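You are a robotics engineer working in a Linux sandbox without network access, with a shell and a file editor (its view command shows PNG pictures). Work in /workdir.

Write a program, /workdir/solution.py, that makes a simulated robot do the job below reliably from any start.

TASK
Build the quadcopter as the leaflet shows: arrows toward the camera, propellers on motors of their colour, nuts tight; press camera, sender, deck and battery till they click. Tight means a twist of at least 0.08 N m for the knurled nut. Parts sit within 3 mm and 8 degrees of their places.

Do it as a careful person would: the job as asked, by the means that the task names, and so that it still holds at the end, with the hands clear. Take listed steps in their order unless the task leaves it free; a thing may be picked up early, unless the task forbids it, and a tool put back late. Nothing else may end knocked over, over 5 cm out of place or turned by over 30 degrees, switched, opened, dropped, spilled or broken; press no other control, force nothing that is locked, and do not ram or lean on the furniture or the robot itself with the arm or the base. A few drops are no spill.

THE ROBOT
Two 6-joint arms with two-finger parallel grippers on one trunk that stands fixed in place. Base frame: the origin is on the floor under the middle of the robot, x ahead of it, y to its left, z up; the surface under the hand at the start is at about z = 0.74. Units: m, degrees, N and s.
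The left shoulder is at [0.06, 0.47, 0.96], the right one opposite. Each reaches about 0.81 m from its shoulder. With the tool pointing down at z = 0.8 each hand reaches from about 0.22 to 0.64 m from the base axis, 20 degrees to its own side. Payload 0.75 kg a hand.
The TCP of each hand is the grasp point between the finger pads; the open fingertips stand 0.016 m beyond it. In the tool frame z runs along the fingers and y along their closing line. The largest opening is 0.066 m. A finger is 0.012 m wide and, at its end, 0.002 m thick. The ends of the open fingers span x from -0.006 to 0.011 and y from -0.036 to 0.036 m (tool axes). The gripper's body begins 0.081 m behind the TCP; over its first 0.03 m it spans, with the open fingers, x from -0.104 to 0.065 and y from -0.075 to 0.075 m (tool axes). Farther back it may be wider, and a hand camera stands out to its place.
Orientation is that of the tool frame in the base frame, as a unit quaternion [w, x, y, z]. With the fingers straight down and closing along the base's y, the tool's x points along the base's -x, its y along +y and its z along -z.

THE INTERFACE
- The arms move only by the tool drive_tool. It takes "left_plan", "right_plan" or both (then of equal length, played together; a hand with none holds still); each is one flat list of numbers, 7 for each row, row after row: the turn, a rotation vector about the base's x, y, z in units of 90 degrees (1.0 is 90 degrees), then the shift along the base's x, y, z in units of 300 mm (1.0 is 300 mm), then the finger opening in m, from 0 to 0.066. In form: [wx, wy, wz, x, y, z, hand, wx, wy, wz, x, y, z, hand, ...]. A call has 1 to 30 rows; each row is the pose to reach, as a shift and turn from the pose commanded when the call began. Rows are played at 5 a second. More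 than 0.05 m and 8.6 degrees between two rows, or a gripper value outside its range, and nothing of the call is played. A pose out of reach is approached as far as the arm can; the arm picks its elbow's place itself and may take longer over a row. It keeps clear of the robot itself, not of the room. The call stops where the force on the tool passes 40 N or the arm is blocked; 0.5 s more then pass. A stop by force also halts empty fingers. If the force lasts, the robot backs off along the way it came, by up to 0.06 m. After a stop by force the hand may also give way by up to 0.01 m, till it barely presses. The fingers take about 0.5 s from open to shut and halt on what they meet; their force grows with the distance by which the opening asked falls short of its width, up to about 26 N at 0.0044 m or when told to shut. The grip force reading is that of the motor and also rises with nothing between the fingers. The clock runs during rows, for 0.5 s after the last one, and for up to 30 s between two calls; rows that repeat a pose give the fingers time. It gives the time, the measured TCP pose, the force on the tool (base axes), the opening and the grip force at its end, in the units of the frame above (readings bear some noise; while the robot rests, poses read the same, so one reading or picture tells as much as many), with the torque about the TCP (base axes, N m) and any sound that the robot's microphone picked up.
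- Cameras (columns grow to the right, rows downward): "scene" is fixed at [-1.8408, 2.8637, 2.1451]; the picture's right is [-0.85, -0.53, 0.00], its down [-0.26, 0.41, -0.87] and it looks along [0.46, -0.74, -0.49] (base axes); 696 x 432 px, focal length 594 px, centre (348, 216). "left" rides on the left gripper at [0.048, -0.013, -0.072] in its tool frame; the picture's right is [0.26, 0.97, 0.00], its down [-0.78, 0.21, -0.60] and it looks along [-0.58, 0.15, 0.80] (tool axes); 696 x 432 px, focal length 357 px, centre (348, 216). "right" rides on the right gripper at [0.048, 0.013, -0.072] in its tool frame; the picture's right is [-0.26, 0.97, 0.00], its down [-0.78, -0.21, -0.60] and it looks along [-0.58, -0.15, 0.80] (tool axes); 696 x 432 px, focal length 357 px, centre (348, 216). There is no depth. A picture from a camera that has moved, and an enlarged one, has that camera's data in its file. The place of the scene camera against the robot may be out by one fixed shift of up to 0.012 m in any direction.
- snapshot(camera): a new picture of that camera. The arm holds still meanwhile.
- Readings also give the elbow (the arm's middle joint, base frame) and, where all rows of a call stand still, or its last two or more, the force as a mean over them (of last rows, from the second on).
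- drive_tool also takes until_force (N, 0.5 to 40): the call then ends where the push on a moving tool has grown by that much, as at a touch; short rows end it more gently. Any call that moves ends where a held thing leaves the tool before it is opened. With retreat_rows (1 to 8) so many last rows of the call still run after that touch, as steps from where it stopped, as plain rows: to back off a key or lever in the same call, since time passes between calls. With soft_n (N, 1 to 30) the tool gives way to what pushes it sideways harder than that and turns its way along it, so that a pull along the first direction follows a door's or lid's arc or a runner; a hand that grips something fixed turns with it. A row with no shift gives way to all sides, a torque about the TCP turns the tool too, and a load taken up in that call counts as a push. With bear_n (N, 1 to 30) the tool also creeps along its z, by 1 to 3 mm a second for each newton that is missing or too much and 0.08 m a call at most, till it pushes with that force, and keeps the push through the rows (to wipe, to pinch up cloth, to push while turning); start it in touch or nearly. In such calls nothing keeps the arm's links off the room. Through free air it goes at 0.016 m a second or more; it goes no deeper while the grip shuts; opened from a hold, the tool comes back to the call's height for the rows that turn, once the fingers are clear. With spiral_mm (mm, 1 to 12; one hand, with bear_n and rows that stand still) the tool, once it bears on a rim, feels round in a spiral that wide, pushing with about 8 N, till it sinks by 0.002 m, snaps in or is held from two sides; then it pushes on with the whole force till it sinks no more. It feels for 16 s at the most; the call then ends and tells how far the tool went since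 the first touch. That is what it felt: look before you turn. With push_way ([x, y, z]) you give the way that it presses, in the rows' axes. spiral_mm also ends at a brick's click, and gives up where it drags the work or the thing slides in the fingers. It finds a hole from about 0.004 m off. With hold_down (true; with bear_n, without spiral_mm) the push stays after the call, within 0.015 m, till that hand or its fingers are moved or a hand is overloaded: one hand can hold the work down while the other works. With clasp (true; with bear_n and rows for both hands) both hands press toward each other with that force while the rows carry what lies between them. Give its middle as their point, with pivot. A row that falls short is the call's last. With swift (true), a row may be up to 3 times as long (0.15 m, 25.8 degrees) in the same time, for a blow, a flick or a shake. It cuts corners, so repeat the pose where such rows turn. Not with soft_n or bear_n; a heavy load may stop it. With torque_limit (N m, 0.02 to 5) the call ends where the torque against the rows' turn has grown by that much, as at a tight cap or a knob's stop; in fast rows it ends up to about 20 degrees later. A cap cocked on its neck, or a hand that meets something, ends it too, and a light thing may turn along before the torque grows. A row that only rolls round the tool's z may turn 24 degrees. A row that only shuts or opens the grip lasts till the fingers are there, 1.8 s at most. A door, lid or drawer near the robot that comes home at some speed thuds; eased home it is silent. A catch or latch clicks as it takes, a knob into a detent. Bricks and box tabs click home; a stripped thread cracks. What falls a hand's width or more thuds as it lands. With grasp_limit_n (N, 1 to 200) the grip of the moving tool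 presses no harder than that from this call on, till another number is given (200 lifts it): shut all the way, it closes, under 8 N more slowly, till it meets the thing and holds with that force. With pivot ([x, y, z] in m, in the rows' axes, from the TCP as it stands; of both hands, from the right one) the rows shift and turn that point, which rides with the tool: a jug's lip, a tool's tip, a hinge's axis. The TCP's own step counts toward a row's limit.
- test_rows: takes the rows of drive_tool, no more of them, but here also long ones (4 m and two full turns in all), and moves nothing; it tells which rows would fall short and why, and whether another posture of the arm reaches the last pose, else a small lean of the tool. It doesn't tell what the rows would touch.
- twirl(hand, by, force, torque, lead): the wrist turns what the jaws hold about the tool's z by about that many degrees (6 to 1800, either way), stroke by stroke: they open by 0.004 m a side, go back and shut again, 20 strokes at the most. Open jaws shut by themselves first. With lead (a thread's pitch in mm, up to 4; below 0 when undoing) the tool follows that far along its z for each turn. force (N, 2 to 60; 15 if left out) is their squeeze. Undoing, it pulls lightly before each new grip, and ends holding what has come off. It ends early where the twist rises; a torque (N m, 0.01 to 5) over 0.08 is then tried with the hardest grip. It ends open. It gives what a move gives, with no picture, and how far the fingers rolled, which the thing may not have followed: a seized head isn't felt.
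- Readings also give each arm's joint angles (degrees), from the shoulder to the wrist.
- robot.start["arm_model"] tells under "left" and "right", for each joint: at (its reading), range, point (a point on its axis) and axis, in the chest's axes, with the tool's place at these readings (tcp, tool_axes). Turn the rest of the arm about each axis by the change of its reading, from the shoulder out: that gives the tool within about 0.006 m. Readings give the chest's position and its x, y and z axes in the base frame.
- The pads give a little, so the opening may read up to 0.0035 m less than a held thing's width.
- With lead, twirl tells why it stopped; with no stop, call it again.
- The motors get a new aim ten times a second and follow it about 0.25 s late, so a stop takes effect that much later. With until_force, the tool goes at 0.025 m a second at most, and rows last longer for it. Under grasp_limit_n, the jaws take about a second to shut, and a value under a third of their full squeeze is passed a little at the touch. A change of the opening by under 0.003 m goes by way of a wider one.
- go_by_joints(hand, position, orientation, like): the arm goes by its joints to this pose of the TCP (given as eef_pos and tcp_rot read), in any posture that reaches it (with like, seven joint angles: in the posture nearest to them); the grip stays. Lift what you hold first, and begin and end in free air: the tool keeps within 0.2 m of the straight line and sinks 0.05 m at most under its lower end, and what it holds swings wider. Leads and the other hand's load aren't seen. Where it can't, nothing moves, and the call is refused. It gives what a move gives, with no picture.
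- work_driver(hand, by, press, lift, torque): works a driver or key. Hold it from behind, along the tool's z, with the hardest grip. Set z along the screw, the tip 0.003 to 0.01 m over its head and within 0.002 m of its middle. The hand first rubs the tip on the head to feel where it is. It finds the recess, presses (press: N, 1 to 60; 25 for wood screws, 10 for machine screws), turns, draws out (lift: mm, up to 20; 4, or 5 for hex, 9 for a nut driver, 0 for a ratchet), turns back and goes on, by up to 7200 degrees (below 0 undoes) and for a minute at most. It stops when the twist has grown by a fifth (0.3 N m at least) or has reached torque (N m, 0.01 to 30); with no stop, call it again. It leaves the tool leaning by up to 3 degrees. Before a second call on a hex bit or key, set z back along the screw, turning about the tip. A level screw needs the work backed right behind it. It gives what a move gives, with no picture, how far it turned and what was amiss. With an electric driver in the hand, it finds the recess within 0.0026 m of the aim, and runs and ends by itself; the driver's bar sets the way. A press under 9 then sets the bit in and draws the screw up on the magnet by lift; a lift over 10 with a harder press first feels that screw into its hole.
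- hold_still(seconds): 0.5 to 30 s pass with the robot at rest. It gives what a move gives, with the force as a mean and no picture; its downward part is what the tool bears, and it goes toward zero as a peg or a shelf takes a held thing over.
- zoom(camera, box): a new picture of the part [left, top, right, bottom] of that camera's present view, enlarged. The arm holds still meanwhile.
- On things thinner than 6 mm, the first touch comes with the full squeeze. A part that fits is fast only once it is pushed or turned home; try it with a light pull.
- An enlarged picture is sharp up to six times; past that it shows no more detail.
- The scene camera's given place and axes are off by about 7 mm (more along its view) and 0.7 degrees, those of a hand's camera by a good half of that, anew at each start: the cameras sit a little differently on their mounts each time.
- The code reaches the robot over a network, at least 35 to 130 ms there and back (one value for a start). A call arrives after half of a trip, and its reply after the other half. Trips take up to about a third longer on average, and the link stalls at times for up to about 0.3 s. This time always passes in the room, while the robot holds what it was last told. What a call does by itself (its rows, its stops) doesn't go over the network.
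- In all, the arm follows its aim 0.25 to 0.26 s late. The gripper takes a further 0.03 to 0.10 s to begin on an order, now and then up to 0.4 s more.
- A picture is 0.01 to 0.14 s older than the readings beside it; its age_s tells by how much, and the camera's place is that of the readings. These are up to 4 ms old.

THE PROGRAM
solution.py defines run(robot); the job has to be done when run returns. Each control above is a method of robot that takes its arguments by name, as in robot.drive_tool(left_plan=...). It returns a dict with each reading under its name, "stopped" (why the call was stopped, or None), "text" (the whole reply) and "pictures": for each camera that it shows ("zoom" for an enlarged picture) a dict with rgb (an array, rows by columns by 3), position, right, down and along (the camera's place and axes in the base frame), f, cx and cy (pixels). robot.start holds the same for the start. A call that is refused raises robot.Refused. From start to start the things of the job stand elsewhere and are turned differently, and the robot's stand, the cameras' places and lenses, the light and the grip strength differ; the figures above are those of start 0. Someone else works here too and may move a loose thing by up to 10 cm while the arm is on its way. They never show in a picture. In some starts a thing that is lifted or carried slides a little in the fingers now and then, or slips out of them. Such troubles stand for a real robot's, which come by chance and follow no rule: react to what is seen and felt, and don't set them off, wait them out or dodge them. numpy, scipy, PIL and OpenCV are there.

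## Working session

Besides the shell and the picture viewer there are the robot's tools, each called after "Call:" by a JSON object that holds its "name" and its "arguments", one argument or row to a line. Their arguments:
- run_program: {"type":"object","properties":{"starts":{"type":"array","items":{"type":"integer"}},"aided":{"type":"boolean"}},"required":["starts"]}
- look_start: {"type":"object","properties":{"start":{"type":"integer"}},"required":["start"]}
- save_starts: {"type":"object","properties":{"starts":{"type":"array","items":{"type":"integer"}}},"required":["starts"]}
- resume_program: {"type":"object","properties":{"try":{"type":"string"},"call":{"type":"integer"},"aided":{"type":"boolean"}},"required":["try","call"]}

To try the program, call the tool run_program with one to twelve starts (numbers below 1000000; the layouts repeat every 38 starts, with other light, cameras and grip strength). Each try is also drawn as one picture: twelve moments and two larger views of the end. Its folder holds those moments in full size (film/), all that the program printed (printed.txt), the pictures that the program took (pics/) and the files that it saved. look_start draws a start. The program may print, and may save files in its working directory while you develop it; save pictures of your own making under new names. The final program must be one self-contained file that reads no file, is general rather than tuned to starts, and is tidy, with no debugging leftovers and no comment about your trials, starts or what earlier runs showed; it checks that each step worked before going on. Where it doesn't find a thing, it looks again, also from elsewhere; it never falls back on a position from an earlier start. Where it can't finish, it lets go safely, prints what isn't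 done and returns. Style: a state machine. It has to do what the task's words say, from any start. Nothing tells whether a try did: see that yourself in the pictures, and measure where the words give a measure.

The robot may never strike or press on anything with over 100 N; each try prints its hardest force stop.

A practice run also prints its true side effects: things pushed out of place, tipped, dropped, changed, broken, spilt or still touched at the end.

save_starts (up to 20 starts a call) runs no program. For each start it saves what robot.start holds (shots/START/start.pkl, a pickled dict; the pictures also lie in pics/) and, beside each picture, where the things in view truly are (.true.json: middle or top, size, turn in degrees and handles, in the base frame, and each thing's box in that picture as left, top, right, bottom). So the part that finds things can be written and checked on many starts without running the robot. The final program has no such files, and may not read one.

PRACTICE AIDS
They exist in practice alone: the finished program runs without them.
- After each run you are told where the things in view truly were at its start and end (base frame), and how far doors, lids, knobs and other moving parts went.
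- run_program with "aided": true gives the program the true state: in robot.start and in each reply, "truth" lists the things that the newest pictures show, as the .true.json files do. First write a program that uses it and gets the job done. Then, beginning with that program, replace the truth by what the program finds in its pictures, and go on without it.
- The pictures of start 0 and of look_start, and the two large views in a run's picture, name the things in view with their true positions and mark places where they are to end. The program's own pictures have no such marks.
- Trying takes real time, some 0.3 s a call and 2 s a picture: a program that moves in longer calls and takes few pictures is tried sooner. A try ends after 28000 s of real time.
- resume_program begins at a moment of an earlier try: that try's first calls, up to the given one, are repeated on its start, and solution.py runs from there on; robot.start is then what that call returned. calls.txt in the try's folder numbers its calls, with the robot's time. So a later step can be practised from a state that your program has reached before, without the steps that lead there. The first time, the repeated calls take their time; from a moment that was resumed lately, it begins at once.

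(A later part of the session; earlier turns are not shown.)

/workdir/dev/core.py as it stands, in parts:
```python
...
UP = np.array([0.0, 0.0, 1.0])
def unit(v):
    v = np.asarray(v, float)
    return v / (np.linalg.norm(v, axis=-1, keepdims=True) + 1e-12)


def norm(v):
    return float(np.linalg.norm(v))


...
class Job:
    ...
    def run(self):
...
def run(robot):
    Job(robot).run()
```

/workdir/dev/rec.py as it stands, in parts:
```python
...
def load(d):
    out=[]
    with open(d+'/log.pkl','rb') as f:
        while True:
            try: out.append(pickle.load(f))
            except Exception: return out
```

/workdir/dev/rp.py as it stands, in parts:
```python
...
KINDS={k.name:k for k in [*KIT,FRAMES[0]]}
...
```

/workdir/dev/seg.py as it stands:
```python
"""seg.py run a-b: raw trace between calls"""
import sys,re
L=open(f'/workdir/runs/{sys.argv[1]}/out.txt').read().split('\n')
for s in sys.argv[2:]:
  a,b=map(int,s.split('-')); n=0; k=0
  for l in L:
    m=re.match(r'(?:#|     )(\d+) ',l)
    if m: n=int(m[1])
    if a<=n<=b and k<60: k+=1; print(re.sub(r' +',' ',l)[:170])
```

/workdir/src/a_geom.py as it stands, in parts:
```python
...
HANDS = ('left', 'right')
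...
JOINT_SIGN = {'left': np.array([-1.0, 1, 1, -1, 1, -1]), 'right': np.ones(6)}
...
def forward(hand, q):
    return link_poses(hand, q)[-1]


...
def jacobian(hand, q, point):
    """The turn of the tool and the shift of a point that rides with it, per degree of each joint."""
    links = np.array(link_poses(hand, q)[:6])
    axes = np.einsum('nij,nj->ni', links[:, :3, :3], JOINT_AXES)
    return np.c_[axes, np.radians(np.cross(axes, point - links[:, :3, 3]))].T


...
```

View /tmp/m.png

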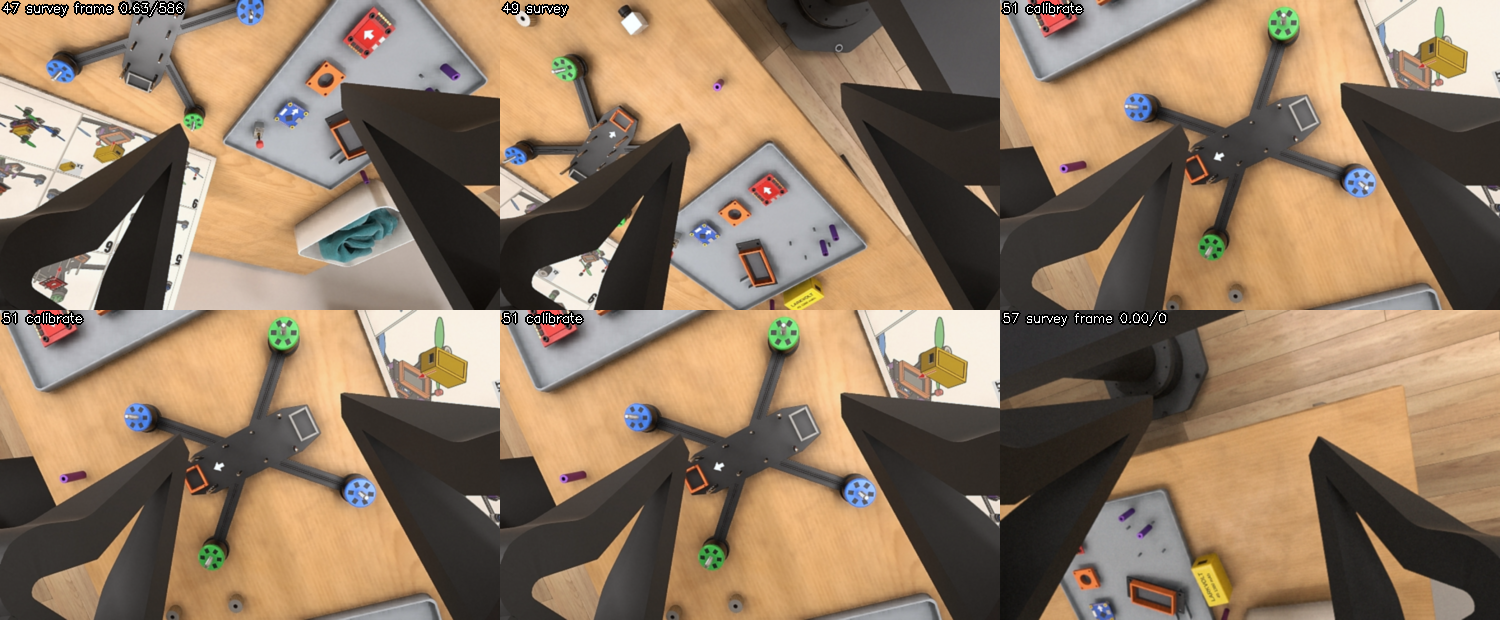

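```bash
cd /workdir/dev; grep -n "def slack" -B3 -A16 ../src/a_geom.py; grep -n "def jacobian" -A14 ../src/a_geom.py; cat > t_fric.py <<'E'
from rp import *
np.set_printoptions(precision=2,suppress=True,linewidth=170)
import glob
for d in sorted(glob.glob('/workdir/runs/025_*')+glob.glob('/workdir/runs/023_*')):
    L=load(d); out=[]
    for h in HANDS:
        prev=None; X=[];Y=[]
        for e in L[:120]:
            R=e['r']
            if not R or h+'_eef_pos' not in R: continue
            q=np.array(R[h+'_joint angles'])[[0,1,3,4,5,6]]*JOINT_SIGN[h]
            if e['name']=='drive_tool' and h+'_plan' in e['kw'] and prev is not None and e['tag'] in('survey',):
                J=jacobian(h,q,forward(h,q)[:3,3])
                tau=np.degrees(J[3:].T@np.array(R[h+'_contact_force']))/1e3+J[:3].T@np.array(R[h+'_wrist_torque'])
                X.append(np.where(np.abs(q-prev)>3,np.sign(q-prev),np.nan)); Y.append(tau)
            prev=q
        X,Y=np.array(X),np.array(Y); out.append(np.nanmedian(-X*Y,0)[:3])
    print(d[-12:],*out)
E
python t_fric.py 2>/dev/null | head -30
```

```text
177-    return np.c_[axes, np.radians(np.cross(axes, point - links[:, :3, 3]))].T
178-
179-
180:def slack(hand, q):
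181-    """How far each joint sags under gravity, and how far friction keeps it behind its aim."""
182-    links = np.array(link_poses(hand, q))
183-    joints = links[:, :3, 3]
184-    middles = np.r_[(joints[:5] + joints[1:6]) / 2, joints[5:6]]
185-    weights = 9.81e-3 * np.array([0, 0.8, 0.35, 0.4, 0.15, 0.8])
186-    load = np.array([links[i, :3, :3] @ JOINT_AXES[i]
187-                     @ np.cross(UP, weights[i:] @ (middles[i:] - joints[i])) for i in range(6)])
188-    return (load * [0, 0.141, 0.107, 0.7, 0.3, 0],
189-            np.array([0.1, 0.33 + 0.064 * load[1], 0.44, 0.17, 0.22, 0.22]))
173:def jacobian(hand, q, point):
174-    """The turn of the tool and the shift of a point that rides with it, per degree of each joint."""
175-    links = np.array(link_poses(hand, q)[:6])
176-    axes = np.einsum('nij,nj->ni', links[:, :3, :3], JOINT_AXES)
177-    return np.c_[axes, np.radians(np.cross(axes, point - links[:, :3, 3]))].T
178-
179-
180-def slack(hand, q):
181-    """How far each joint sags under gravity, and how far friction keeps it behind its aim."""
182-    links = np.array(link_poses(hand, q))
183-    joints = links[:, :3, 3]
184-    middles = np.r_[(joints[:5] + joints[1:6]) / 2, joints[5:6]]
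185-    weights = 9.81e-3 * np.array([0, 0.8, 0.35, 0.4, 0.15, 0.8])
186-    load = np.array([links[i, :3, :3] @ JOINT_AXES[i]
187-                     @ np.cross(UP, weights[i:] @ (middles[i:] - joints[i])) for i in range(6)])
/023_start10 [ 0.01 -0.23  1.45] [-0.16 -0.16  1.44]
/023_start14 [-0.22 -0.26  2.05] [-0.06 -0.43  1.46]
/023_start16 [ 0.03 -0.44  1.91] [-0.12 -0.5   1.79]
s/023_start2 [-0.14 -0.52  1.89] [ 0.05 -0.43  2.06]
/023_start29 [ 0.16 -0.21  1.75] [-0.09 -0.53  1.51]
s/023_start3 [ 0.01 -0.02  1.55] [ 0.05 -0.2   1.45]
/023_start31 [-0.03 -0.22  1.86] [-0.   -0.38  1.5 ]
s/023_start4 [-0.02 -0.26  1.7 ] [-0.13 -0.39  1.46]
s/023_start6 [ 0.24 -0.25  1.7 ] [-0.19 -0.33  1.44]
s/023_start7 [-0.19 -0.28  1.58] [-0.09 -0.46  1.79]
/025_start41 [-0.1  -0.56  1.83] [-0.03 -0.22  1.76]
/025_start42 [-0.   -0.53  1.87] [-0.13 -0.23  1.47]
/025_start43 [-0.15 -0.05  1.49] [-0.02 -0.43  1.89]
/025_start57 [ 0.05 -0.21  1.69] [-0.08 -0.59  1.79]
/025_start60 [-0.04 -0.53  1.8 ] [ 0.01 -0.46  1.88]
/025_start65 [-0.07 -0.19  1.61] [-0.09 -0.41  1.72]
/025_start67 [-0.23 -0.34  1.76] [-0.14 -0.35  1.7 ]
/025_start69 [ 0.07 -0.66  1.68] [-0.05 -0.42  1.85]
/025_start70 [-0.   -0.15  1.93] [-0.22 -0.54  1.85]
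/025_start71 [ 0.07 -0.23  1.76] [ 0.1  -0.21  1.72]
/025_start74 [ 0.18 -0.31  1.57] [-0.16 -0.34  1.66]
/025_start90 [-0.06 -0.4   1.72] [ 0.04 -0.41  2.08]
```

```bash
cd /workdir/dev; python seg.py 025_start42 690-722 | cut -c1-200 | head -70
```

```text
 690 nut q0.69 s70 [-0. -0.1 4.2 0.8 0.3 0.1]
 693 nut q0.67 s51 [-0.4 -0.3 -0. 0.3 -0.2 0.7]
#694 carry 1522s
#695 align 1525s
 695 nut q0.63 s48 [ 0.4 -0.5 0. 0. 0.1 0.1]
 695 frame q0.66 s312 [-0.1 -0. 0.1 -0.3 0.4 0.1]
 695 nut q0.63 s49 [ 0.2 -0.3 0. 0.1 0. 0. ]
 695 frame q0.66 s316 [-0.1 -0. 0. 0. 0. 0.1]
 MISFIT nut [ 0.1 0.7 -0.1 2.4 1.5 -18.5] F [ 0.1 -0.5 1.8] 
#697 insert 1528s
 697 nut q0.67 s51 [ 0.1 -0.3 0. 0.1 -0. 0. ]
 697 frame q0.66 s318 [-0.1 -0. -0.1 0.3 -0.4 -0.1]
 MISFIT nut [ 0. 0.3 -0.2 0.3 0.2 -7.6] F [-2.9 -3.6 1.1] 
 699 nut q0.67 s51 [ 0.1 -0.2 0. 0. 0. 0. ]
 699 frame q0.63 s303 [ 0. -0. -0. 0.2 0.5 0. ]
 MISFIT nut [ 0.1 0.6 -0.2 -0.2 0.5 -6.2] F [-0.2 -0.1 1.4] 
 701 nut q0.67 s51 [ 0.1 -0.1 0. 0. 0. 0. ]
 701 frame q0.64 s308 [-0. -0. 0. -0.1 0.3 0.1]
 MISFIT nut [ 0.1 0.6 -0.1 0.1 1. -4.8] F [ 0. -2.2 0.9] 
 703 nut q0.68 s52 [ 0. -0.2 0. 0.1 -0. 0. ]
 703 frame q0.64 s309 [-0. -0. -0.1 -0.1 -0.3 0.3]
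 MISFIT nut [ 0.2 0.6 -0.1 0.7 1.1 -3. ] F [-0.6 -1.3 1.3] 
 705 nut q0.69 s52 [-0. -0.2 -0. 0. -0. 0. ]
 705 frame q0.64 s308 [-0. -0. -0. 0.1 0.2 0.1]
 MISFIT nut [ 0.1 0.9 -0.1 0.4 0.8 -2.1] F [-0.7 -1.2 0.2] 
 707 nut q0.69 s52 [-0. -0.1 -0. 0. -0. 0. ]
 707 frame q0.63 s299 [ 0. -0.1 0. -0. -0. 0.1]
 MISFIT nut [ 0.1 1.1 -0.1 0.1 0.5 -1.8] F [-1.7 -1. 4.6] 
 sounds F [-1.7 -1. 4.6] tq [-0.16, 0.05, -0.01]
#708 release 1542s
#711 inspect 1547s
 712 frame q0.66 s315 [-0.1 -0.1 0. -0.1 -0.2 0.1]
 blades 0.6 0.0 0.0 0.0
 712 nut q0.32 s34 [-0.3 -0.2 -9.4 -1.6 -4.7 -0.7]
 712 nut q0.31 s34 [ -0.2 -0.1 -16.3 -1.4 -4.7 -1.5]
INSPECT: the nut is not where it was
#713 recover 1549s
#714 choose 1550s
#714 search 1550s
 721 frame q0.47 s691 [-0.5 0.1 -0. 0.3 -0.5 -0.7]
#722 survey 1566s
```

```bash
cd /workdir/dev; grep -n "NUT" ../src/c_shapes.py | head -20; grep -n "def nut" -A14 ../src/c_shapes.py; grep -n -i "shaft" ../src/c_shapes.py | head
```

```text
278:NUT = Kind('nut', nut_solids(), (HOLE, (0, 0, 12), 1.5, 10), [(0, 16.6, (4, 7.5))], 4, period=0,
284:       PROPELLERS[GREEN]: 2, SENDER: 1, STANDOFF: 4, NUT: 4, CAMERA: 1}
286:NUT_LOOSE, NUT_TIGHT, THREAD = 43.0, 38.0, 0.8
307:            *[Step(NUT, x, y, NUT_LOOSE) for x, y in MOTORS], Step(BATTERY, 0, 0, 42)]
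151:def nut_solids():
152-    return [rod(0, 0, 8.32, 2, 11.99, METAL), rod(0, 0, 7.5, 0.01, 2, METAL), rod(0, 0, 7, 0, 12, STEEL, False),
153-            hole(0, 0, 2.43, 12), hole(0, 0, 2.43, 0)]
154-
155-
156-TRAY = np.array([130.0, 150.0])
157-RIM = Shape(fence(0, *TRAY - 3.2, 3.2, 0, 14, GREY) + [box(0, 0, *TRAY - 3, 0, 4, GREY, False)])
158-TRAY_OUTLINE = Shape([box(0, 0, *TRAY - 1.5, 2.4, 13.8, GREY)])
159-ELECTRONICS_RESTS = Shape([*[box(x, 54, 3, 30, 4, 11, GREY) for x in (-87, -63)],
160-                           *[box(70, y, 10, 10, 4, 11, GREY) for y in (-95, -25, 45)],
161-                           *[rod(x, y, 2, 4, 14, GREY) for x in (-90, -46) for y in (-100, -50)]])
162-
163-
164-Grasp = namedtuple('Grasp', 'T width cost')
165-
```

```bash
cd /workdir/dev; cat > t_ins.py <<'E'
"""t_ins.py kind run...: per insert: height/cross(signed)/side at touches"""
from rp import *
for d in sorted(sum([glob.glob(f'/workdir/runs/{x}*') for x in sys.argv[2:]],[])):
    V={};M=[];last={}
    with open(d+'/fits.pkl','rb') as f:
        while True:
            try: e=pickle.load(f)
            except Exception: break
            if 'view' in e: V[e['view']]=e
            elif 'misfit' in e and sys.argv[1] in e['kind']: M.append(e)
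    lines=[];n0=-9;tag=None
    for k,e in enumerate(M):
        if e['tag']=='align' and tag!='align': lines.append(f"{d[-7:]} {e['n']}:")
        tag=e['tag']
        if tag!='insert': continue
        v=V[e['n']]; eye=(v['tool']@v['mount'])[:3,3]; p=(e['tool']@e['hold'])[:3,3]; s=unit(p+6*UP-eye); m=e['misfit']
        side=unit(np.cross(s,UP)); up=np.cross(side,s)
        end=k+1==len(M) or M[k+1]['tag']!='insert'
        if -m[5]<KINDS[e['kind']].entry+0.5 or end: lines[-1]+=f" {-m[5]:.1f}"+(f"({m[3:]@up:.1f},{m[3:]@side:.1f},t{norm(m[:2]):.0f})" if end else '')
    print('\n'.join(l[:150] for l in lines))
E
python t_ins.py nut 025 024 | head -70; sed -n 255,282p ../src/c_shapes.py
```

```text
start40 367: 3.1 2.5 0.5 -0.8(0.1,-0.1,t0)
start40 503: 3.9 3.3 0.8 -0.3(-0.2,0.2,t4)
start40 637: 4.2 3.4 2.1 0.7 -0.8(0.1,-0.1,t0)
start40 801: 4.2 0.5 0.5(0.2,0.2,t1)
start45 319: 3.7 3.2 0.9 -0.1(0.2,0.1,t0)
start45 449: 2.9 2.7 0.1(-0.1,0.1,t0)
start45 593: 3.9 2.7 2.7 0.7 -1.2(0.2,-0.1,t1)
start45 731: 2.8 0.2(-0.4,0.2,t1)
start46 284: 3.5 2.6 -0.4(0.1,-0.0,t0)
start46 423: 3.7 2.4 0.6 -1.4(-0.1,-0.1,t1)
start46 554: 3.8 2.7 2.0 2.2 1.4 0.1(0.1,-0.1,t1)
start46 687: 3.4 3.2 2.0 -0.6(0.0,-0.1,t1)
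start52 274: 3.6 2.9 0.7 -0.6(0.2,-0.2,t1)
start52 431: 2.7 -0.4(0.2,-0.0,t1)
start52 562: 3.6 2.5 0.9 -0.8(-0.1,0.0,t0)
start52 702: 3.3 3.3 3.0 1.5 -0.5(0.1,-0.0,t1)

start42 695: 3.0 2.1 1.8(-0.4,-0.2,t1)
start42 779: 3.8 2.9 2.1 0.1(-0.5,0.1,t1)
start42 856: 4.4 2.7 2.4 1.3 0.5 -0.9(0.2,0.1,t1)
start42 941: 3.9 2.1 2.1 1.0 0.8 0.6 0.2(-0.6,-0.1,t0)

start57 702: 2.2 -1.3(0.2,0.1,t0)
start57 784: 3.4 2.1 0.7 -0.8(0.0,-0.0,t1)
start57 863: 4.0 2.9 2.6 2.1 0.1(-0.6,-0.1,t2)
start57 948: 3.5 3.2 -0.7(0.4,0.0,t1)

start65 664: 4.2 2.5 0.2(0.1,0.0,t1)
start65 738: 3.6 3.5 1.9 -0.3(0.1,-0.1,t1)
start65 812: 3.4 2.7 0.1(-0.2,-0.3,t1)
start65 908: 2.9 1.6 1.1 0.4 -1.0(0.3,-0.1,t1)

start69 666: 3.6 3.6 2.5 1.8 1.1 -0.2(0.0,-0.0,t0)
start69 741: 4.4 3.5 0.8 -0.5(0.3,-0.1,t0)
start69 817: 3.5 3.5 3.3 0.5 -0.5(-0.0,-0.0,t0)
start69 916: 3.2 3.1 -0.9(0.2,0.1,t1)
start70 607: 4.3 3.1 3.3 0.6 -0.7(0.1,-0.0,t0)
start70 708: 4.3 2.9 1.8 -0.3(0.1,-0.1,t0)
start70 811: 3.0 2.9 1.0 0.9 -0.9(0.1,0.0,t0)
start70 899: 2.8 2.2 -1.0(0.2,0.2,t1)
start71 617: 3.9 2.9 2.4 0.2(-0.0,-0.2,t0)
start71 704: 4.3 2.2 1.6 -1.6(0.1,-0.4,t0)
start71 779: 4.1 2.5 1.4 -0.2(-0.2,0.2,t1)
start71 875: 3.1 2.6 0.6 -0.7(0.2,-0.2,t1)
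start74 597: 3.2 2.4 -0.6(0.3,-0.2,t1)
start74 672: 3.0 1.0 0.0(-0.1,0.0,t0)
start74 744: 2.8 2.7 -0.2(-0.3,-0.3,t1)
start74 844: 4.5 3.7 2.1 0.5(0.3,0.2,t2)
start90 641: 3.6 2.8 2.9 -0.0(0.0,-0.0,t1)
start90 732: 2.9 2.9 2.3 1.5 -1.1(0.1,-0.0,t1)
start90 806: 2.7 2.6 -1.2(0.2,0.4,t0)
start90 879: 3.3 2.9 2.5 -0.7(0.1,-0.1,t0)
TOPPLING = rx(79), rx(-79), ry(79), ry(-79)
POWER_BOARD = Kind('power board', power_board_solids(), (RED, (0, 0, 4), 30, 62),
                   [(90, 43.9, (-0.3,)), (0, 41.9, (-0.3,))], 21, 5.5, twins=QUARTERS,
                   rests=(rx(180),), ends=TOPPLING)
SPACER = Kind('spacer', spacer_solids(), (ORANGE, (0, 0, 3), 30, 60), [(0, 38, (1.5,))], 15.4, 5.5,
              period=90)
FLIGHT_BOARD = Kind('flight board', flight_board_solids(), (BLUE, (0, 0, 3), 25, 56),
                    [(90, 37.9, (-0.3,)), (0, 37.9, (-0.3,))], 10.4, 5.5, twins=QUARTERS,
                    rests=(rx(180),), ends=TOPPLING, quality=0.16)
CAMERA = Kind('camera', camera_solids(), (WHITE, (0, 0, 10), 3, 24), [(90, 18.9, (12, 15.5))], 7.8,
              rests=(rx(-90), ry(90), ry(-90), ry(180)), ends=(rx(-90),), clicks=True, quality=0.33,
              asides=((0, 0), (-3, 1), (3, 1)))
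SENDER = Kind('sender', sender_solids(), (RED, (0, 0, 40), 7, 24),
              [(90, 24, (8, 11)), (0, 13.8, (8, 11))], 4.9, period=180, rests=(rx(90), ry(90)),
              clicks=True, quality=0.33, asides=((0, 0), (-3, 1), (3, 1)))
STANDOFF = Kind('standoff', standoff_solids(), (PURPLE, (0, 0, 14), 7, 60),
                [(0, 9.6, (18, 22))], 35, 8, period=0, reversible=True, rests=(rx(90),))
DECK = Kind('deck', deck_solids(), (ORANGE, (0, 0, 8), 65, 105), [(90, 41.8, (6, 8.5))], 7,
            period=180, rests=(rx(180),), ends=TOPPLING[:1], lean=5, clicks=True,
            asides=((-20, 0), (0, 5), (22, 5)))
PROPELLERS = {colour: Kind(name + ' propeller', propeller_solids(colour),
                           (colour, (0, 0, 4), 105, 145), [(0, 13.7, (3,))], 17, 10, period=180)
              for name, colour in (('blue', BLUE), ('green', GREEN))}
NUT = Kind('nut', nut_solids(), (HOLE, (0, 0, 12), 1.5, 10), [(0, 16.6, (4, 7.5))], 4, period=0,
           rests=(rx(90), rx(180)), ends=(rx(90),), quality=0.42)
BATTERY = Kind('battery', battery_solids(), (YELLOW, (0, 0, 15), 36, 115), [(90, 34.4, (16, 21))],
               9, period=180, rests=(rx(90), ry(90), ry(180)), ends=(rx(90),), lean=2, clicks=True,
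               twins=(ry(180),), asides=((-12, 0), (0, 3), (10, 3)))
```

```bash
cd /workdir/dev; python t_ins.py standoff 025 | cut -c1-130 | head -60; python seg.py 025_start43 325-366 | grep -v "frame q" | cut -c1-150
```

```text
start41 371: 35.2 32.0 28.6 10.2 -0.2(0.4,-0.4,t0)
start41 399: 33.4 30.9 30.0 12.8 0.5 -0.6(0.1,0.0,t1)
start41 497: 31.0 27.9 13.6 0.2(-0.7,-0.1,t3)
start41 549: 35.1 34.0 33.0 30.9 29.1 10.2 2.2 2.0 1.8(-0.2,-0.0,t1)
start42 302: 35.4 33.6 31.0 29.0 10.7 0.9 -1.0(1.1,-0.1,t2)
start42 335: 30.6 27.6 10.0 -0.3(-1.6,-0.5,t3)
start42 383: 34.8 33.5 31.8 29.7 12.1 0.2(-0.2,0.3,t0)
start42 416: 33.2 32.6 32.3 29.7 12.8 -0.2(-0.4,0.2,t0)
start43 254: 35.3 34.4 32.6 31.7 30.1 13.2 0.3(-0.7,-0.2,t1)
start43 290: 34.1 32.4 29.7 12.1 -0.7(0.1,0.2,t0)
start43 322: 33.3 31.6 29.6 13.8 1.7 1.6(-0.5,0.0,t1)
start43 355: 35.5(-15.1,-3.7,t11)
start43 362: 35.2 31.6 28.7 16.0(-5.2,5.0,t2)
start43 398: 35.4 34.5 32.3 29.1 10.6 0.1(0.2,0.1,t0)
start57 294: 33.9 34.0 31.4 29.1 12.6 -1.3(0.8,-0.3,t1)
start57 326: 34.6 32.2 29.8 10.2 -0.5(-0.0,0.0,t0)
start57 358: 34.8 29.9 12.1 -1.0(-0.3,0.3,t1)
start57 383: 35.2 33.8 33.9 32.8 32.6 30.6 30.1 27.1 12.9 0.8(3.5,5.9,t1)
start57 408: 34.0 33.9 33.2 27.1 13.2(2.7,3.3,t1)
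start57 445: 35.4 34.3 32.0 31.1 30.0 13.2 0.5 -0.2(-0.4,0.1,t0)
start60 391: 35.3 33.3 33.2 27.0 9.3 -0.5(0.1,0.3,t1)
start60 423: 32.7 29.7 13.5 -0.6(-0.0,-0.1,t1)
start60 451: 34.3 34.3 31.8 29.0 11.9 -0.3(-0.6,0.0,t2)
start60 482: 33.1 32.5 30.2 13.6 -0.4(-0.3,-0.4,t0)
start65 300: 34.4 34.5 31.8 28.3 8.4 0.4(-0.7,0.1,t0)
start65 331: 34.4 33.0 30.9 30.5 29.0 12.1 0.5 -0.0(-0.2,-0.1,t1)
start65 387: 33.1 33.0 22.7 4.8 -2.1(0.4,-0.2,t1)
start65 416: 34.4 32.0 29.1 11.2 -2.5(0.7,0.8,t2)

start69 301: 35.4 32.5 30.4 12.6 -1.0(0.0,0.0,t0)
start69 333: 33.2 31.5 30.1 12.3 -0.3(0.2,0.1,t0)
start69 365: 34.0 33.8 32.2 31.0 29.9 11.4 -0.1(-0.6,0.2,t0)
start69 399: 35.2 33.9 32.8 31.7 31.0 28.7 11.5 0.6 -1.4(0.2,-0.2,t1)
start70 264: 34.8 34.3 32.4 30.1 13.1 -0.4(-0.1,0.2,t0)
start70 294: 35.1 34.2 32.5 31.5 30.0 12.6 -0.0(-0.4,0.1,t1)
start70 326: 34.8 32.7 30.2 12.5 -0.0(-0.4,-0.1,t1)
start70 355: 34.3 32.9 31.0 28.2 9.0 -0.5(0.3,0.6,t1)
start71 278: 34.2 34.1 31.9 29.3 11.7 -0.8(0.5,0.2,t0)
start71 309: 34.7 32.3 30.8 30.2 27.3 9.1 -0.3(-0.2,-0.2,t1)
start71 341: 33.9 32.4 32.1 28.9 11.2 -0.6(0.3,0.3,t0)
start71 372: 34.1 33.4 31.7 30.6 28.1 11.1 -0.3(-0.1,0.0,t0)
start74 270: 32.8 31.3 30.7 28.8 12.6 1.0 0.7 -0.0(-0.9,0.1,t0)
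start74 307: 33.8 32.2 30.0 13.1 0.8(-0.0,-0.4,t0)
start74 337: 34.8 33.1 31.9 30.6 27.8 10.0 0.2(0.6,0.1,t1)
start74 371: 35.1 33.8 32.8 30.2 12.6 1.5(0.2,0.1,t1)
start90 292: 33.3 32.4 31.8 29.5 12.4 -1.8(-0.2,0.0,t0)
start90 324: 34.1 33.8 30.3 12.6 -0.1(-0.3,0.1,t1)
start90 354: 34.6 32.9 32.1 28.8 11.4 0.4 -0.1(0.5,0.0,t0)
start90 408: 33.0 30.8 28.1 9.0 -0.7(0.5,0.1,t1)
 326 standoff q0.65 s24 [ 0.3 -0.3 -0. 0. 0.1 -0. ]
 MISFIT standoff [ -0.7 0.4 0.1 0.3 -0. -35.8] F [-0.3 0.8 1.7] 
 328 standoff q0.54 s20 [ 0.1 -0. -0. -0. 0. -0. ]
 MISFIT standoff [ -0.8 0.3 0.1 0.7 -0.4 -33.3] F [-0.6 1.9 2.4] 
 330 standoff q0.52 s19 [-0.1 0. 0. -0. 0. -0. ]
 MISFIT standoff [ -0.8 0.3 0.1 0.5 -0.2 -31.6] F [ 0.7 -0.6 2.1] 
 332 standoff q0.51 s19 [-0.1 0.1 0. -0. -0. 0. ]
 MISFIT standoff [ -0.7 0.2 0.1 0.4 -0.2 -29.6] F [ 1.6 -2.4 1.8] 
 334 standoff q0.31 s12 [-0.2 0.1 0. -0.1 -0.2 0.1]
 334 standoff q0.34 s15 [ 0.3 -0.6 -0. -0.7 0.6 1.8]
 MISFIT standoff [ -1.1 1. 0.3 0.8 -0.6 -13.8] F [ 1.4 -1.8 2.2] 
 336 standoff q0.21 s7 [ 0. -0.1 -0. 0.1 -0.1 0.1]
 336 standoff q0.22 s8 [-1.1 -1.9 0.1 0. 0. 0.5]
 MISFIT standoff [-1. 0.7 0.3 0.6 -0.6 -1.7] F [-0.1 -0.2 3.1] 
 338 standoff q0.20 s8 [-0. 0. 0. -0. -0. -0.]
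 338 standoff q0.20 s9 [-0.8 -0.2 0. -0.1 0.1 0.3]
 MISFIT standoff [-1. 0.8 0.3 0.4 -0.4 -1.6] F [-5.3 5. 5.6] 
 sounds F [-5.3 5. 5.6] tq [-0.05, -0.1, -0.01]
#339 release 931s
#342 inspect 935s
 343 standoff q0.49 s58 [-0.7 -0.6 1.3 -0.7 0.7 2.3]
#344 choose 937s
MOVE standoff left cost 2.9 tilt 15 15 gaps 13.0 13.0 from [525.6 383.5 745.3] to [477. -18.3 750. ] seat
#344 approach 938s
 345 standoff q0.61 s53 [-0. 0. 0.9 0.3 0.3 0.1]
#346 grasp 942s
 347 standoff q0.50 s97 [ 0.2 0.2 -1.9 -0.3 0.3 -0.2]
 350 standoff q0.46 s61 [-0.1 -0.2 -3.5 -0.4 -0.2 0.2]
 353 standoff q0.46 s23 [ 0.4 -0.1 -0. 0.2 0.1 -0. ]
#354 carry 951s
#355 align 955s
 355 standoff q0.42 s19 [-0. -0.3 -0. -0.3 0. 0.1]
 355 standoff q0.43 s19 [ 0. -0. -0. -0.1 0. 0. ]
 MISFIT standoff [ 0.1 0.8 0.2 0.2 0.8 -50.5] F [-6.3 5.9 0.1] 
#357 insert 958s
 357 standoff q0.35 s16 [ 0. -0.1 0. 0. 0. -0. ]
 MISFIT standoff [ 0.2 0.4 0.2 -1. 0.6 -38.8] F [-7. 7. 0.3] 
 359 standoff q0.33 s15 [ 0.1 -0.2 -0. 0.1 0. -0. ]
 359 standoff q0.52 s17 [10.1 3.2 -0. -1.2 4.7 0.3]
 MISFIT standoff [-10.6 -3.3 0.3 2.2 -6.8 -35.5] F [-6.2 4.5 2.3] 
INSERT: the standoff does not go in
#360 recover 962s
#361 choose 964s
MOVE standoff left cost 5.3 tilt 15 26 gaps 0.0 13.0 from [474.3 -12.5 800.1] to [477. -19. 750.5] seat
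#361 carry 965s
#362 align 968s
 362 standoff q0.34 s6 [-0.1 0. 0. -0. 0.6 0. ]
 362 standoff q0.32 s6 [ 1.8 0.4 -0. -0.7 1.2 0.2]
```

```bash
cd /workdir/dev; python rp.py 025_start43 4 380 336:stand 357:stand 359:stand 359:stand- 362:stand 370:stand 372:stand 374:stand; cp /tmp/m.png /tmp/m1.png;  python seg.py 025_start57 372-440 | grep -v "standoff q" | cut -c1-130 | head -60
```

```text
#372 choose 981s
MOVE standoff left cost 4.4 tilt 15 15 gaps 13.0 8.0 from [456.4 91.2 741.2] to [405.9 -54.7 751.3] seat
#372 approach 982s
 373 frame q0.65 s133 [-0.1 -0.3 -0.2 -0.3 0.2 0.4]
#374 grasp 986s
#381 carry 995s
#383 align 1004s
 383 frame q0.55 s249 [-0. 0.1 0.2 0.3 -0.4 1.9]
 383 frame q0.54 s240 [-0. 0.1 -0. 0. 0. 1.9]
 MISFIT standoff [ 0. 0.5 0.4 -1.9 -0.8 -52.4] F [ 1.1 -0.8 1.7] 
#385 insert 1008s
 385 frame q0.53 s249 [-0. 0.3 0.1 -0.6 0.4 0.6]
 MISFIT standoff [ -0.1 0.3 0.3 -1.7 -0.3 -40.1] F [-2.5 3.9 1.3] 
 387 frame q0.58 s266 [-0. 0.2 -0.1 0.2 -0. 0.4]
 MISFIT standoff [ -0.7 -0.4 0.1 0.5 -2.1 -35.2] F [-3.6 7. 1.6] 
 389 frame q0.55 s264 [-0.1 0.2 0.1 -0. -0.2 0.5]
 MISFIT standoff [ -0.7 -0.5 0.1 0.5 -2. -33.8] F [-2.4 5.3 2.9] 
 391 frame q0.57 s263 [-0. 0.2 -0. 0.2 -0. 0.5]
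 MISFIT standoff [ -0.6 -0.5 0.2 0.5 -1.6 -33.9] F [-4.8 6.6 6. ] 
 393 frame q0.55 s262 [-0.1 0.2 0.1 -0.4 0.2 0.5]
 MISFIT standoff [ -0.2 -0.2 0.5 -1.6 -0. -32.8] F [ 2.9 -4.6 1.7] 
 395 frame q0.55 s255 [-0.1 0.3 0. -0. -0.1 0.6]
 MISFIT standoff [ -0.2 -0.2 0.5 -1.7 -0. -32.6] F [0.8 0.7 1.8] 
 397 frame q0.56 s266 [-0. 0.2 -0.1 -0. 0.2 0.9]
 MISFIT standoff [ -0.2 -0.3 0.4 -2.6 -0.9 -30.6] F [-0.1 1.7 1. ] 
 399 frame q0.56 s260 [-0.1 0.3 0.1 -0.1 0.3 0.4]
 MISFIT standoff [ -0.2 -0.4 0.6 -2.8 -1.1 -30.1] F [ 1.4 -0.2 2.4] 
 401 frame q0.56 s270 [-0.1 0.2 -0. -0.1 -0.2 0.7]
 MISFIT standoff [ -0. -0.5 0.7 -3.3 -1.4 -27.1] F [ 1.6 -2.2 2.5] 
 403 frame q0.54 s256 [-0.1 0.3 -0. -0.2 0. 0.6]
 MISFIT standoff [ 0.5 0.1 1.1 -5.6 -0.9 -12.9] F [ 2.2 -3.1 1.3] 
 405 frame q0.56 s273 [-0. 0.3 0.1 0.5 0.6 1.1]
 MISFIT standoff [ 0.7 0.6 1.5 -6.9 0.7 -0.8] F [-1. 2.7 2.1] 
INSERT: the standoff does not go in
#406 recover 1060s
#407 choose 1062s
MOVE standoff left cost 4.5 tilt 25 24 gaps 0.0 13.0 from [414.3 -55.7 794.9] to [405.5 -53.6 751.9] seat
#407 carry 1063s
#408 align 1066s
 408 frame q0.56 s238 [ 0.1 0.2 0.3 -1. 0.7 0.3]
```

View /tmp/m1.png

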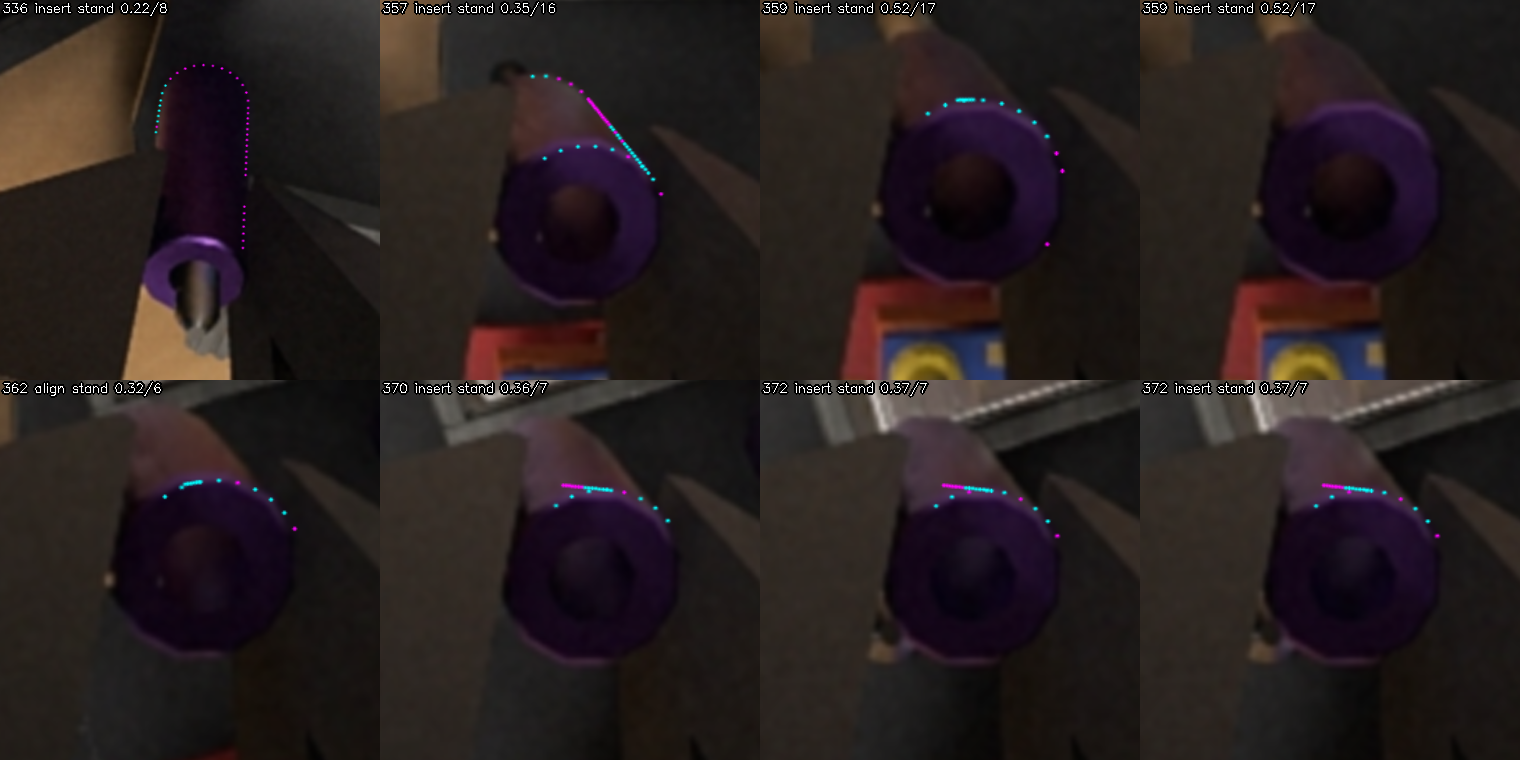

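```bash
cd /workdir/dev; sed -n 95,258p ../src/d_vision.py; grep -n "def standoff_solids" -A4 ../src/c_shapes.py; grep -n "^def hole" -A4 ../src/*.py
```

```text
# ---------------------------------------------------------------------------- fitting shapes

def edge_worth(inner, outer, step, inner_colour, outer_colour):
    """How much a colour step looks like the edge between an inner and an outer material."""
    size = np.sqrt((step ** 2).sum(-1))
    worth = size ** 2 / (size ** 2 + 22.0 ** 2)
    worth = worth * (0.03 + suits(inner, inner_colour)) * (0.1 + 0.9 * suits(outer, outer_colour))
    worth *= 1 - 0.85 * ((inner >= RED) & (outer == ANY)) * suits(inner, outer_colour)
    brighter = ((inner == DARK) & (outer == ANY) | (outer == WHITE) & (inner != WHITE)
                | (inner == DARK) & (outer == GREY))
    darker = (inner == WHITE) & (outer != WHITE) & (outer != ANY)
    rise = step.sum(-1)
    return worth * np.where(brighter & (rise < 0) | darker & (rise > 0), 0.25, 1)


class Outline:
    """The edges of a shape that a view should show, with the materials on their two sides."""

    def __init__(self, shape, T, view, others=(), most=900):
        self.view = view
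        eye = apply(inv(T), view.eye)
        samples, solid = shape.edges(eye)
        facing = np.einsum('nkj,nj->nk', samples[:, 2:], eye - samples[:, 0]).max(1) > 0
        pixels, depth = view.project(apply(T, samples[:, 0]))
        index = np.flatnonzero(facing & view.inside(pixels))
        if len(index):
            share = min(view.f / np.median(depth[index]) / 1.5, 1.6 * most / len(index))
            index = index[(np.arange(len(index)) * share) % 1 < share]
        samples, solid, pixels, depth = samples[index], solid[index], pixels[index], depth[index]
        self.points, self.tangents = samples[:, 0], samples[:, 1]
        normal = self.place(T)[1]
        rays = view.rays(np.concatenate([pixels - 0.6 * normal, pixels + 0.6 * normal]))
        hit, which, material, face = shape.cast(T, view.eye, rays)
        for other, place in others:
            d, _, m, _ = other.cast(place, view.eye, rays)
            nearer = d < hit - 0.05
            hit[nearer], which[nearer], material[nearer] = d[nearer], -2, m[nearer]
        hit, which, material = hit.reshape(2, -1), which.reshape(2, -1), material.reshape(2, -1)
        face = face.reshape(2, -1, 3)
        slack = 0.3 + 3.0 * depth / view.f
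        own = (which == solid) & (np.abs(hit - depth) < 5 + slack)
        hidden = ((which != solid) & (hit < depth - slack)).any(0)
        flush = (material[0] == material[1]) & ((face[0] * face[1]).sum(1) > 0.9)
        keep = own.any(0) & ~hidden & ~flush & view.clear(apply(T, self.points))
        keep &= (material != DARK).any(0)
        self.index, self.solid, self.points = index[keep], solid[keep], self.points[keep]
        self.tangents = np.where(own[0, :, None], self.tangents, -self.tangents)[keep]
        self.inner, self.outer = np.where(own[0], material, material[::-1])[:, keep]
        lit = np.where(own[0], face @ T[2, :3], face[::-1] @ T[2, :3])[:, keep].clip(0)
        faint = (self.inner == self.outer) | (self.inner == METAL) | (self.inner == WHITE)
        contrast = np.where(self.inner == self.outer, np.abs(lit[0] - lit[1]), lit[0])
        self.weight = np.where(faint, 0.35 + 0.65 * contrast, 1.0)

    def place(self, T):
        """Pixels, outward normals and depths of the samples with the shape at T."""
        pixels, depth = self.view.project(apply(T, self.points))
        along = unit(self.view.project(apply(T, self.points + 0.05 * self.tangents))[0] - pixels)
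        return pixels, along[:, ::-1] * [1, -1], depth

    def scores(self, T, shifts, gap=2.0, most=160):
        """The mean edge worth for each shift of the outline in the picture."""
        some = slice(None, None, len(self.points) // most + 1)
        pixels, normal, _ = self.place(T)
        a = self.view.at((pixels - gap * normal)[some, None] + shifts)
        b = self.view.at((pixels + gap * normal)[some, None] + shifts)
        worth = edge_worth(self.inner[some, None], self.outer[some, None], np.float32(b) - a, a, b)
        return self.weight[some] @ worth / (self.weight[some].sum() + 3)

    def measure(self, T, reach):
        """Finds the candidate edges across each sample."""
        self.pixels, self.normal, _ = self.place(T)
        steps = np.arange(-reach - 2, reach + 3)
        line = self.pixels[:, None] + steps[:, None] * self.normal[:, None]
        along = (self.normal[:, ::-1] * [1, -1])[:, None]
        rgb = sum(np.float32(cv2.remap(self.view.rgb, np.float32(line + k * along), None,
                                       cv2.INTER_CUBIC, borderMode=cv2.BORDER_REPLICATE))
                  for k in (-1, 0, 1)) / 3
        colour = self.view.at(line)
        step = rgb[:, 2:] - rgb[:, :-2]
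        size = np.linalg.norm(step, axis=2)
        before, here, after = size[:, :-2], size[:, 1:-1], size[:, 2:]
        peak = (here >= before) & (here > after)
        self.offsets = steps[2:-2] + peak * 0.5 * (after - before) / np.maximum(
            2 * here - before - after, 1e-6)
        self.worth = peak * edge_worth(self.inner[:, None], self.outer[:, None], step[:, 1:-1],
                                       colour[:, :-4], colour[:, 4:])
        self.worth *= np.sqrt(here / (cv2.dilate(here, np.ones((1, 7))) + 1e-6))

    def residuals(self, T, width):
        """Distance to the likeliest edge, its weight and the Jacobian, for each sample."""
        world = apply(T, self.points)
        pixels, depth = self.view.project(world)
        miss = self.offsets - ((pixels - self.pixels) * self.normal).sum(1, keepdims=True)
        likely = self.worth * np.exp(-0.5 * (miss / width) ** 2)
        rows, best = np.arange(len(miss)), likely.argmax(1)
        slant = -((pixels - self.view.centre) * self.normal).sum(1) / self.view.f
        pull = np.c_[self.normal, slant] @ self.view.T[:3, :3].T * (self.view.f / depth)[:, None]
        jacobian = np.c_[np.radians(np.cross(world - T[:3, 3], pull)), pull]
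        return miss[rows, best], likely[rows, best] * self.weight, jacobian


class Fit:
    """A fitted pose, its covariance, the share of the expected edges found, and their number."""

    def __init__(self, T, cov, quality=0.0, support=0.0):
        self.T, self.cov, self.quality, self.support = T, cov, quality, support
        self.merit = 0.0


def refine(shape, T, views, prior, cov, others=(), rounds=((6, 3.0, 1.5), (3, 1.2, 0.8))):
    """Slides a shape (or one for each view) from T onto the edges, under a Gaussian prior."""
    stiffness = np.linalg.inv(cov)
    shapes = shape if isinstance(shape, list) else [shape] * len(views)
    result = Fit(T, cov)
    for reach, wide, narrow in rounds:
        outlines = [Outline(s, T, view, others) for s, view in zip(shapes, views)]
        outlines = [o for o in outlines if len(o.points) > 5]
        if not outlines:
            return Fit(T, cov)
        for outline in outlines:
            outline.measure(T, reach)
        for width in np.geomspace(wide, narrow, 6):
            miss, weight, J = map(np.concatenate, zip(*[o.residuals(T, width) for o in outlines]))
            trust = weight / width ** 2
            H = J.T @ (J * trust[:, None]) + stiffness
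            T = nudged(T, np.linalg.solve(H, J.T @ (trust * miss)
                                          + stiffness @ difference(prior, T)))
        expected = sum(o.weight.sum() for o in outlines)
        result = Fit(T, np.linalg.inv(H), weight.sum() / (expected + 3), weight.sum())
    return result


def sweep(shape, guesses, view, cov, reach, others=()):
    """Shifts each guessed pose over the picture by up to reach mm; the best come first."""
    found = []
    for T in guesses:
        outline = Outline(shape, T, view, others, most=250)
        if len(outline.points) < 8:
            continue
        middle = apply(T, outline.points.mean(0))
        pixel, depth = view.project(middle)
        span = reach * view.f / depth
        pitch = max(2.0, span / 12)
        line = np.arange(-np.ceil(span / pitch), np.ceil(span / pitch) + 1) * pitch
        shifts = np.stack(np.meshgrid(line, line), -1).reshape(-1, 2)
        shifts = shifts[np.linalg.norm(shifts, axis=1) <= span + pitch]
        score = outline.scores(T, shifts, gap=0.5 + 0.75 * pitch)
        score *= 1 - 0.1 * (shifts ** 2).sum(1) / (span + pitch) ** 2
        J = (view.project(middle + np.eye(3))[0] - pixel).T
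        move = cov[3:, 3:] @ J.T @ np.linalg.solve(J @ cov[3:, 3:] @ J.T, shifts[score.argmax()])
        found.append((score.max(), shifted(T, move), T))
    return sorted(found, key=lambda item: -item[0])


def locate(shape, guesses, views, cov, reach, others=()):
    """The best fit of a shape near any of the guessed poses."""
    best = Fit(guesses[0], cov)
    for rank, (_, T, guess) in enumerate(sweep(shape, guesses, views[0], cov, reach, others)[:4]):
        if rank < 2 or best.quality < 0.45:
            best = max(best, refine(shape, T, views, guess, cov, others), key=lambda fit: fit.quality)
    if best.quality < 0.45:
        wider = refine(shape, best.T, views, guesses[0], cov, others, ((16, 8, 3), (6, 3, 1.5), (3, 1.2, 0.8)))
        best = wider if wider.quality > best.quality + 0.05 else best
    return best
147:def standoff_solids():
148-    return [rod(0, 0, 4.77, 0, 28, ANODISED), hole(0, 0, 2.17, 28), hole(0, 0, 2.17, 0)]
149-
150-
151-def nut_solids():
../src/b_solids.py:103:def hole(x, y, radius, z):
../src/b_solids.py-104-    return rod(x, y, radius, z - 0.02, z + 0.02, HOLE)
../src/b_solids.py-105-
../src/b_solids.py-106-
../src/b_solids.py-107-def arrow(tip, neck, tail, head, stem, z):
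```

```bash
cd /workdir/dev; python rp.py 025_start57 3 520 380 383 385 393 401 405 408 430 434
```

```text
(no output)
```

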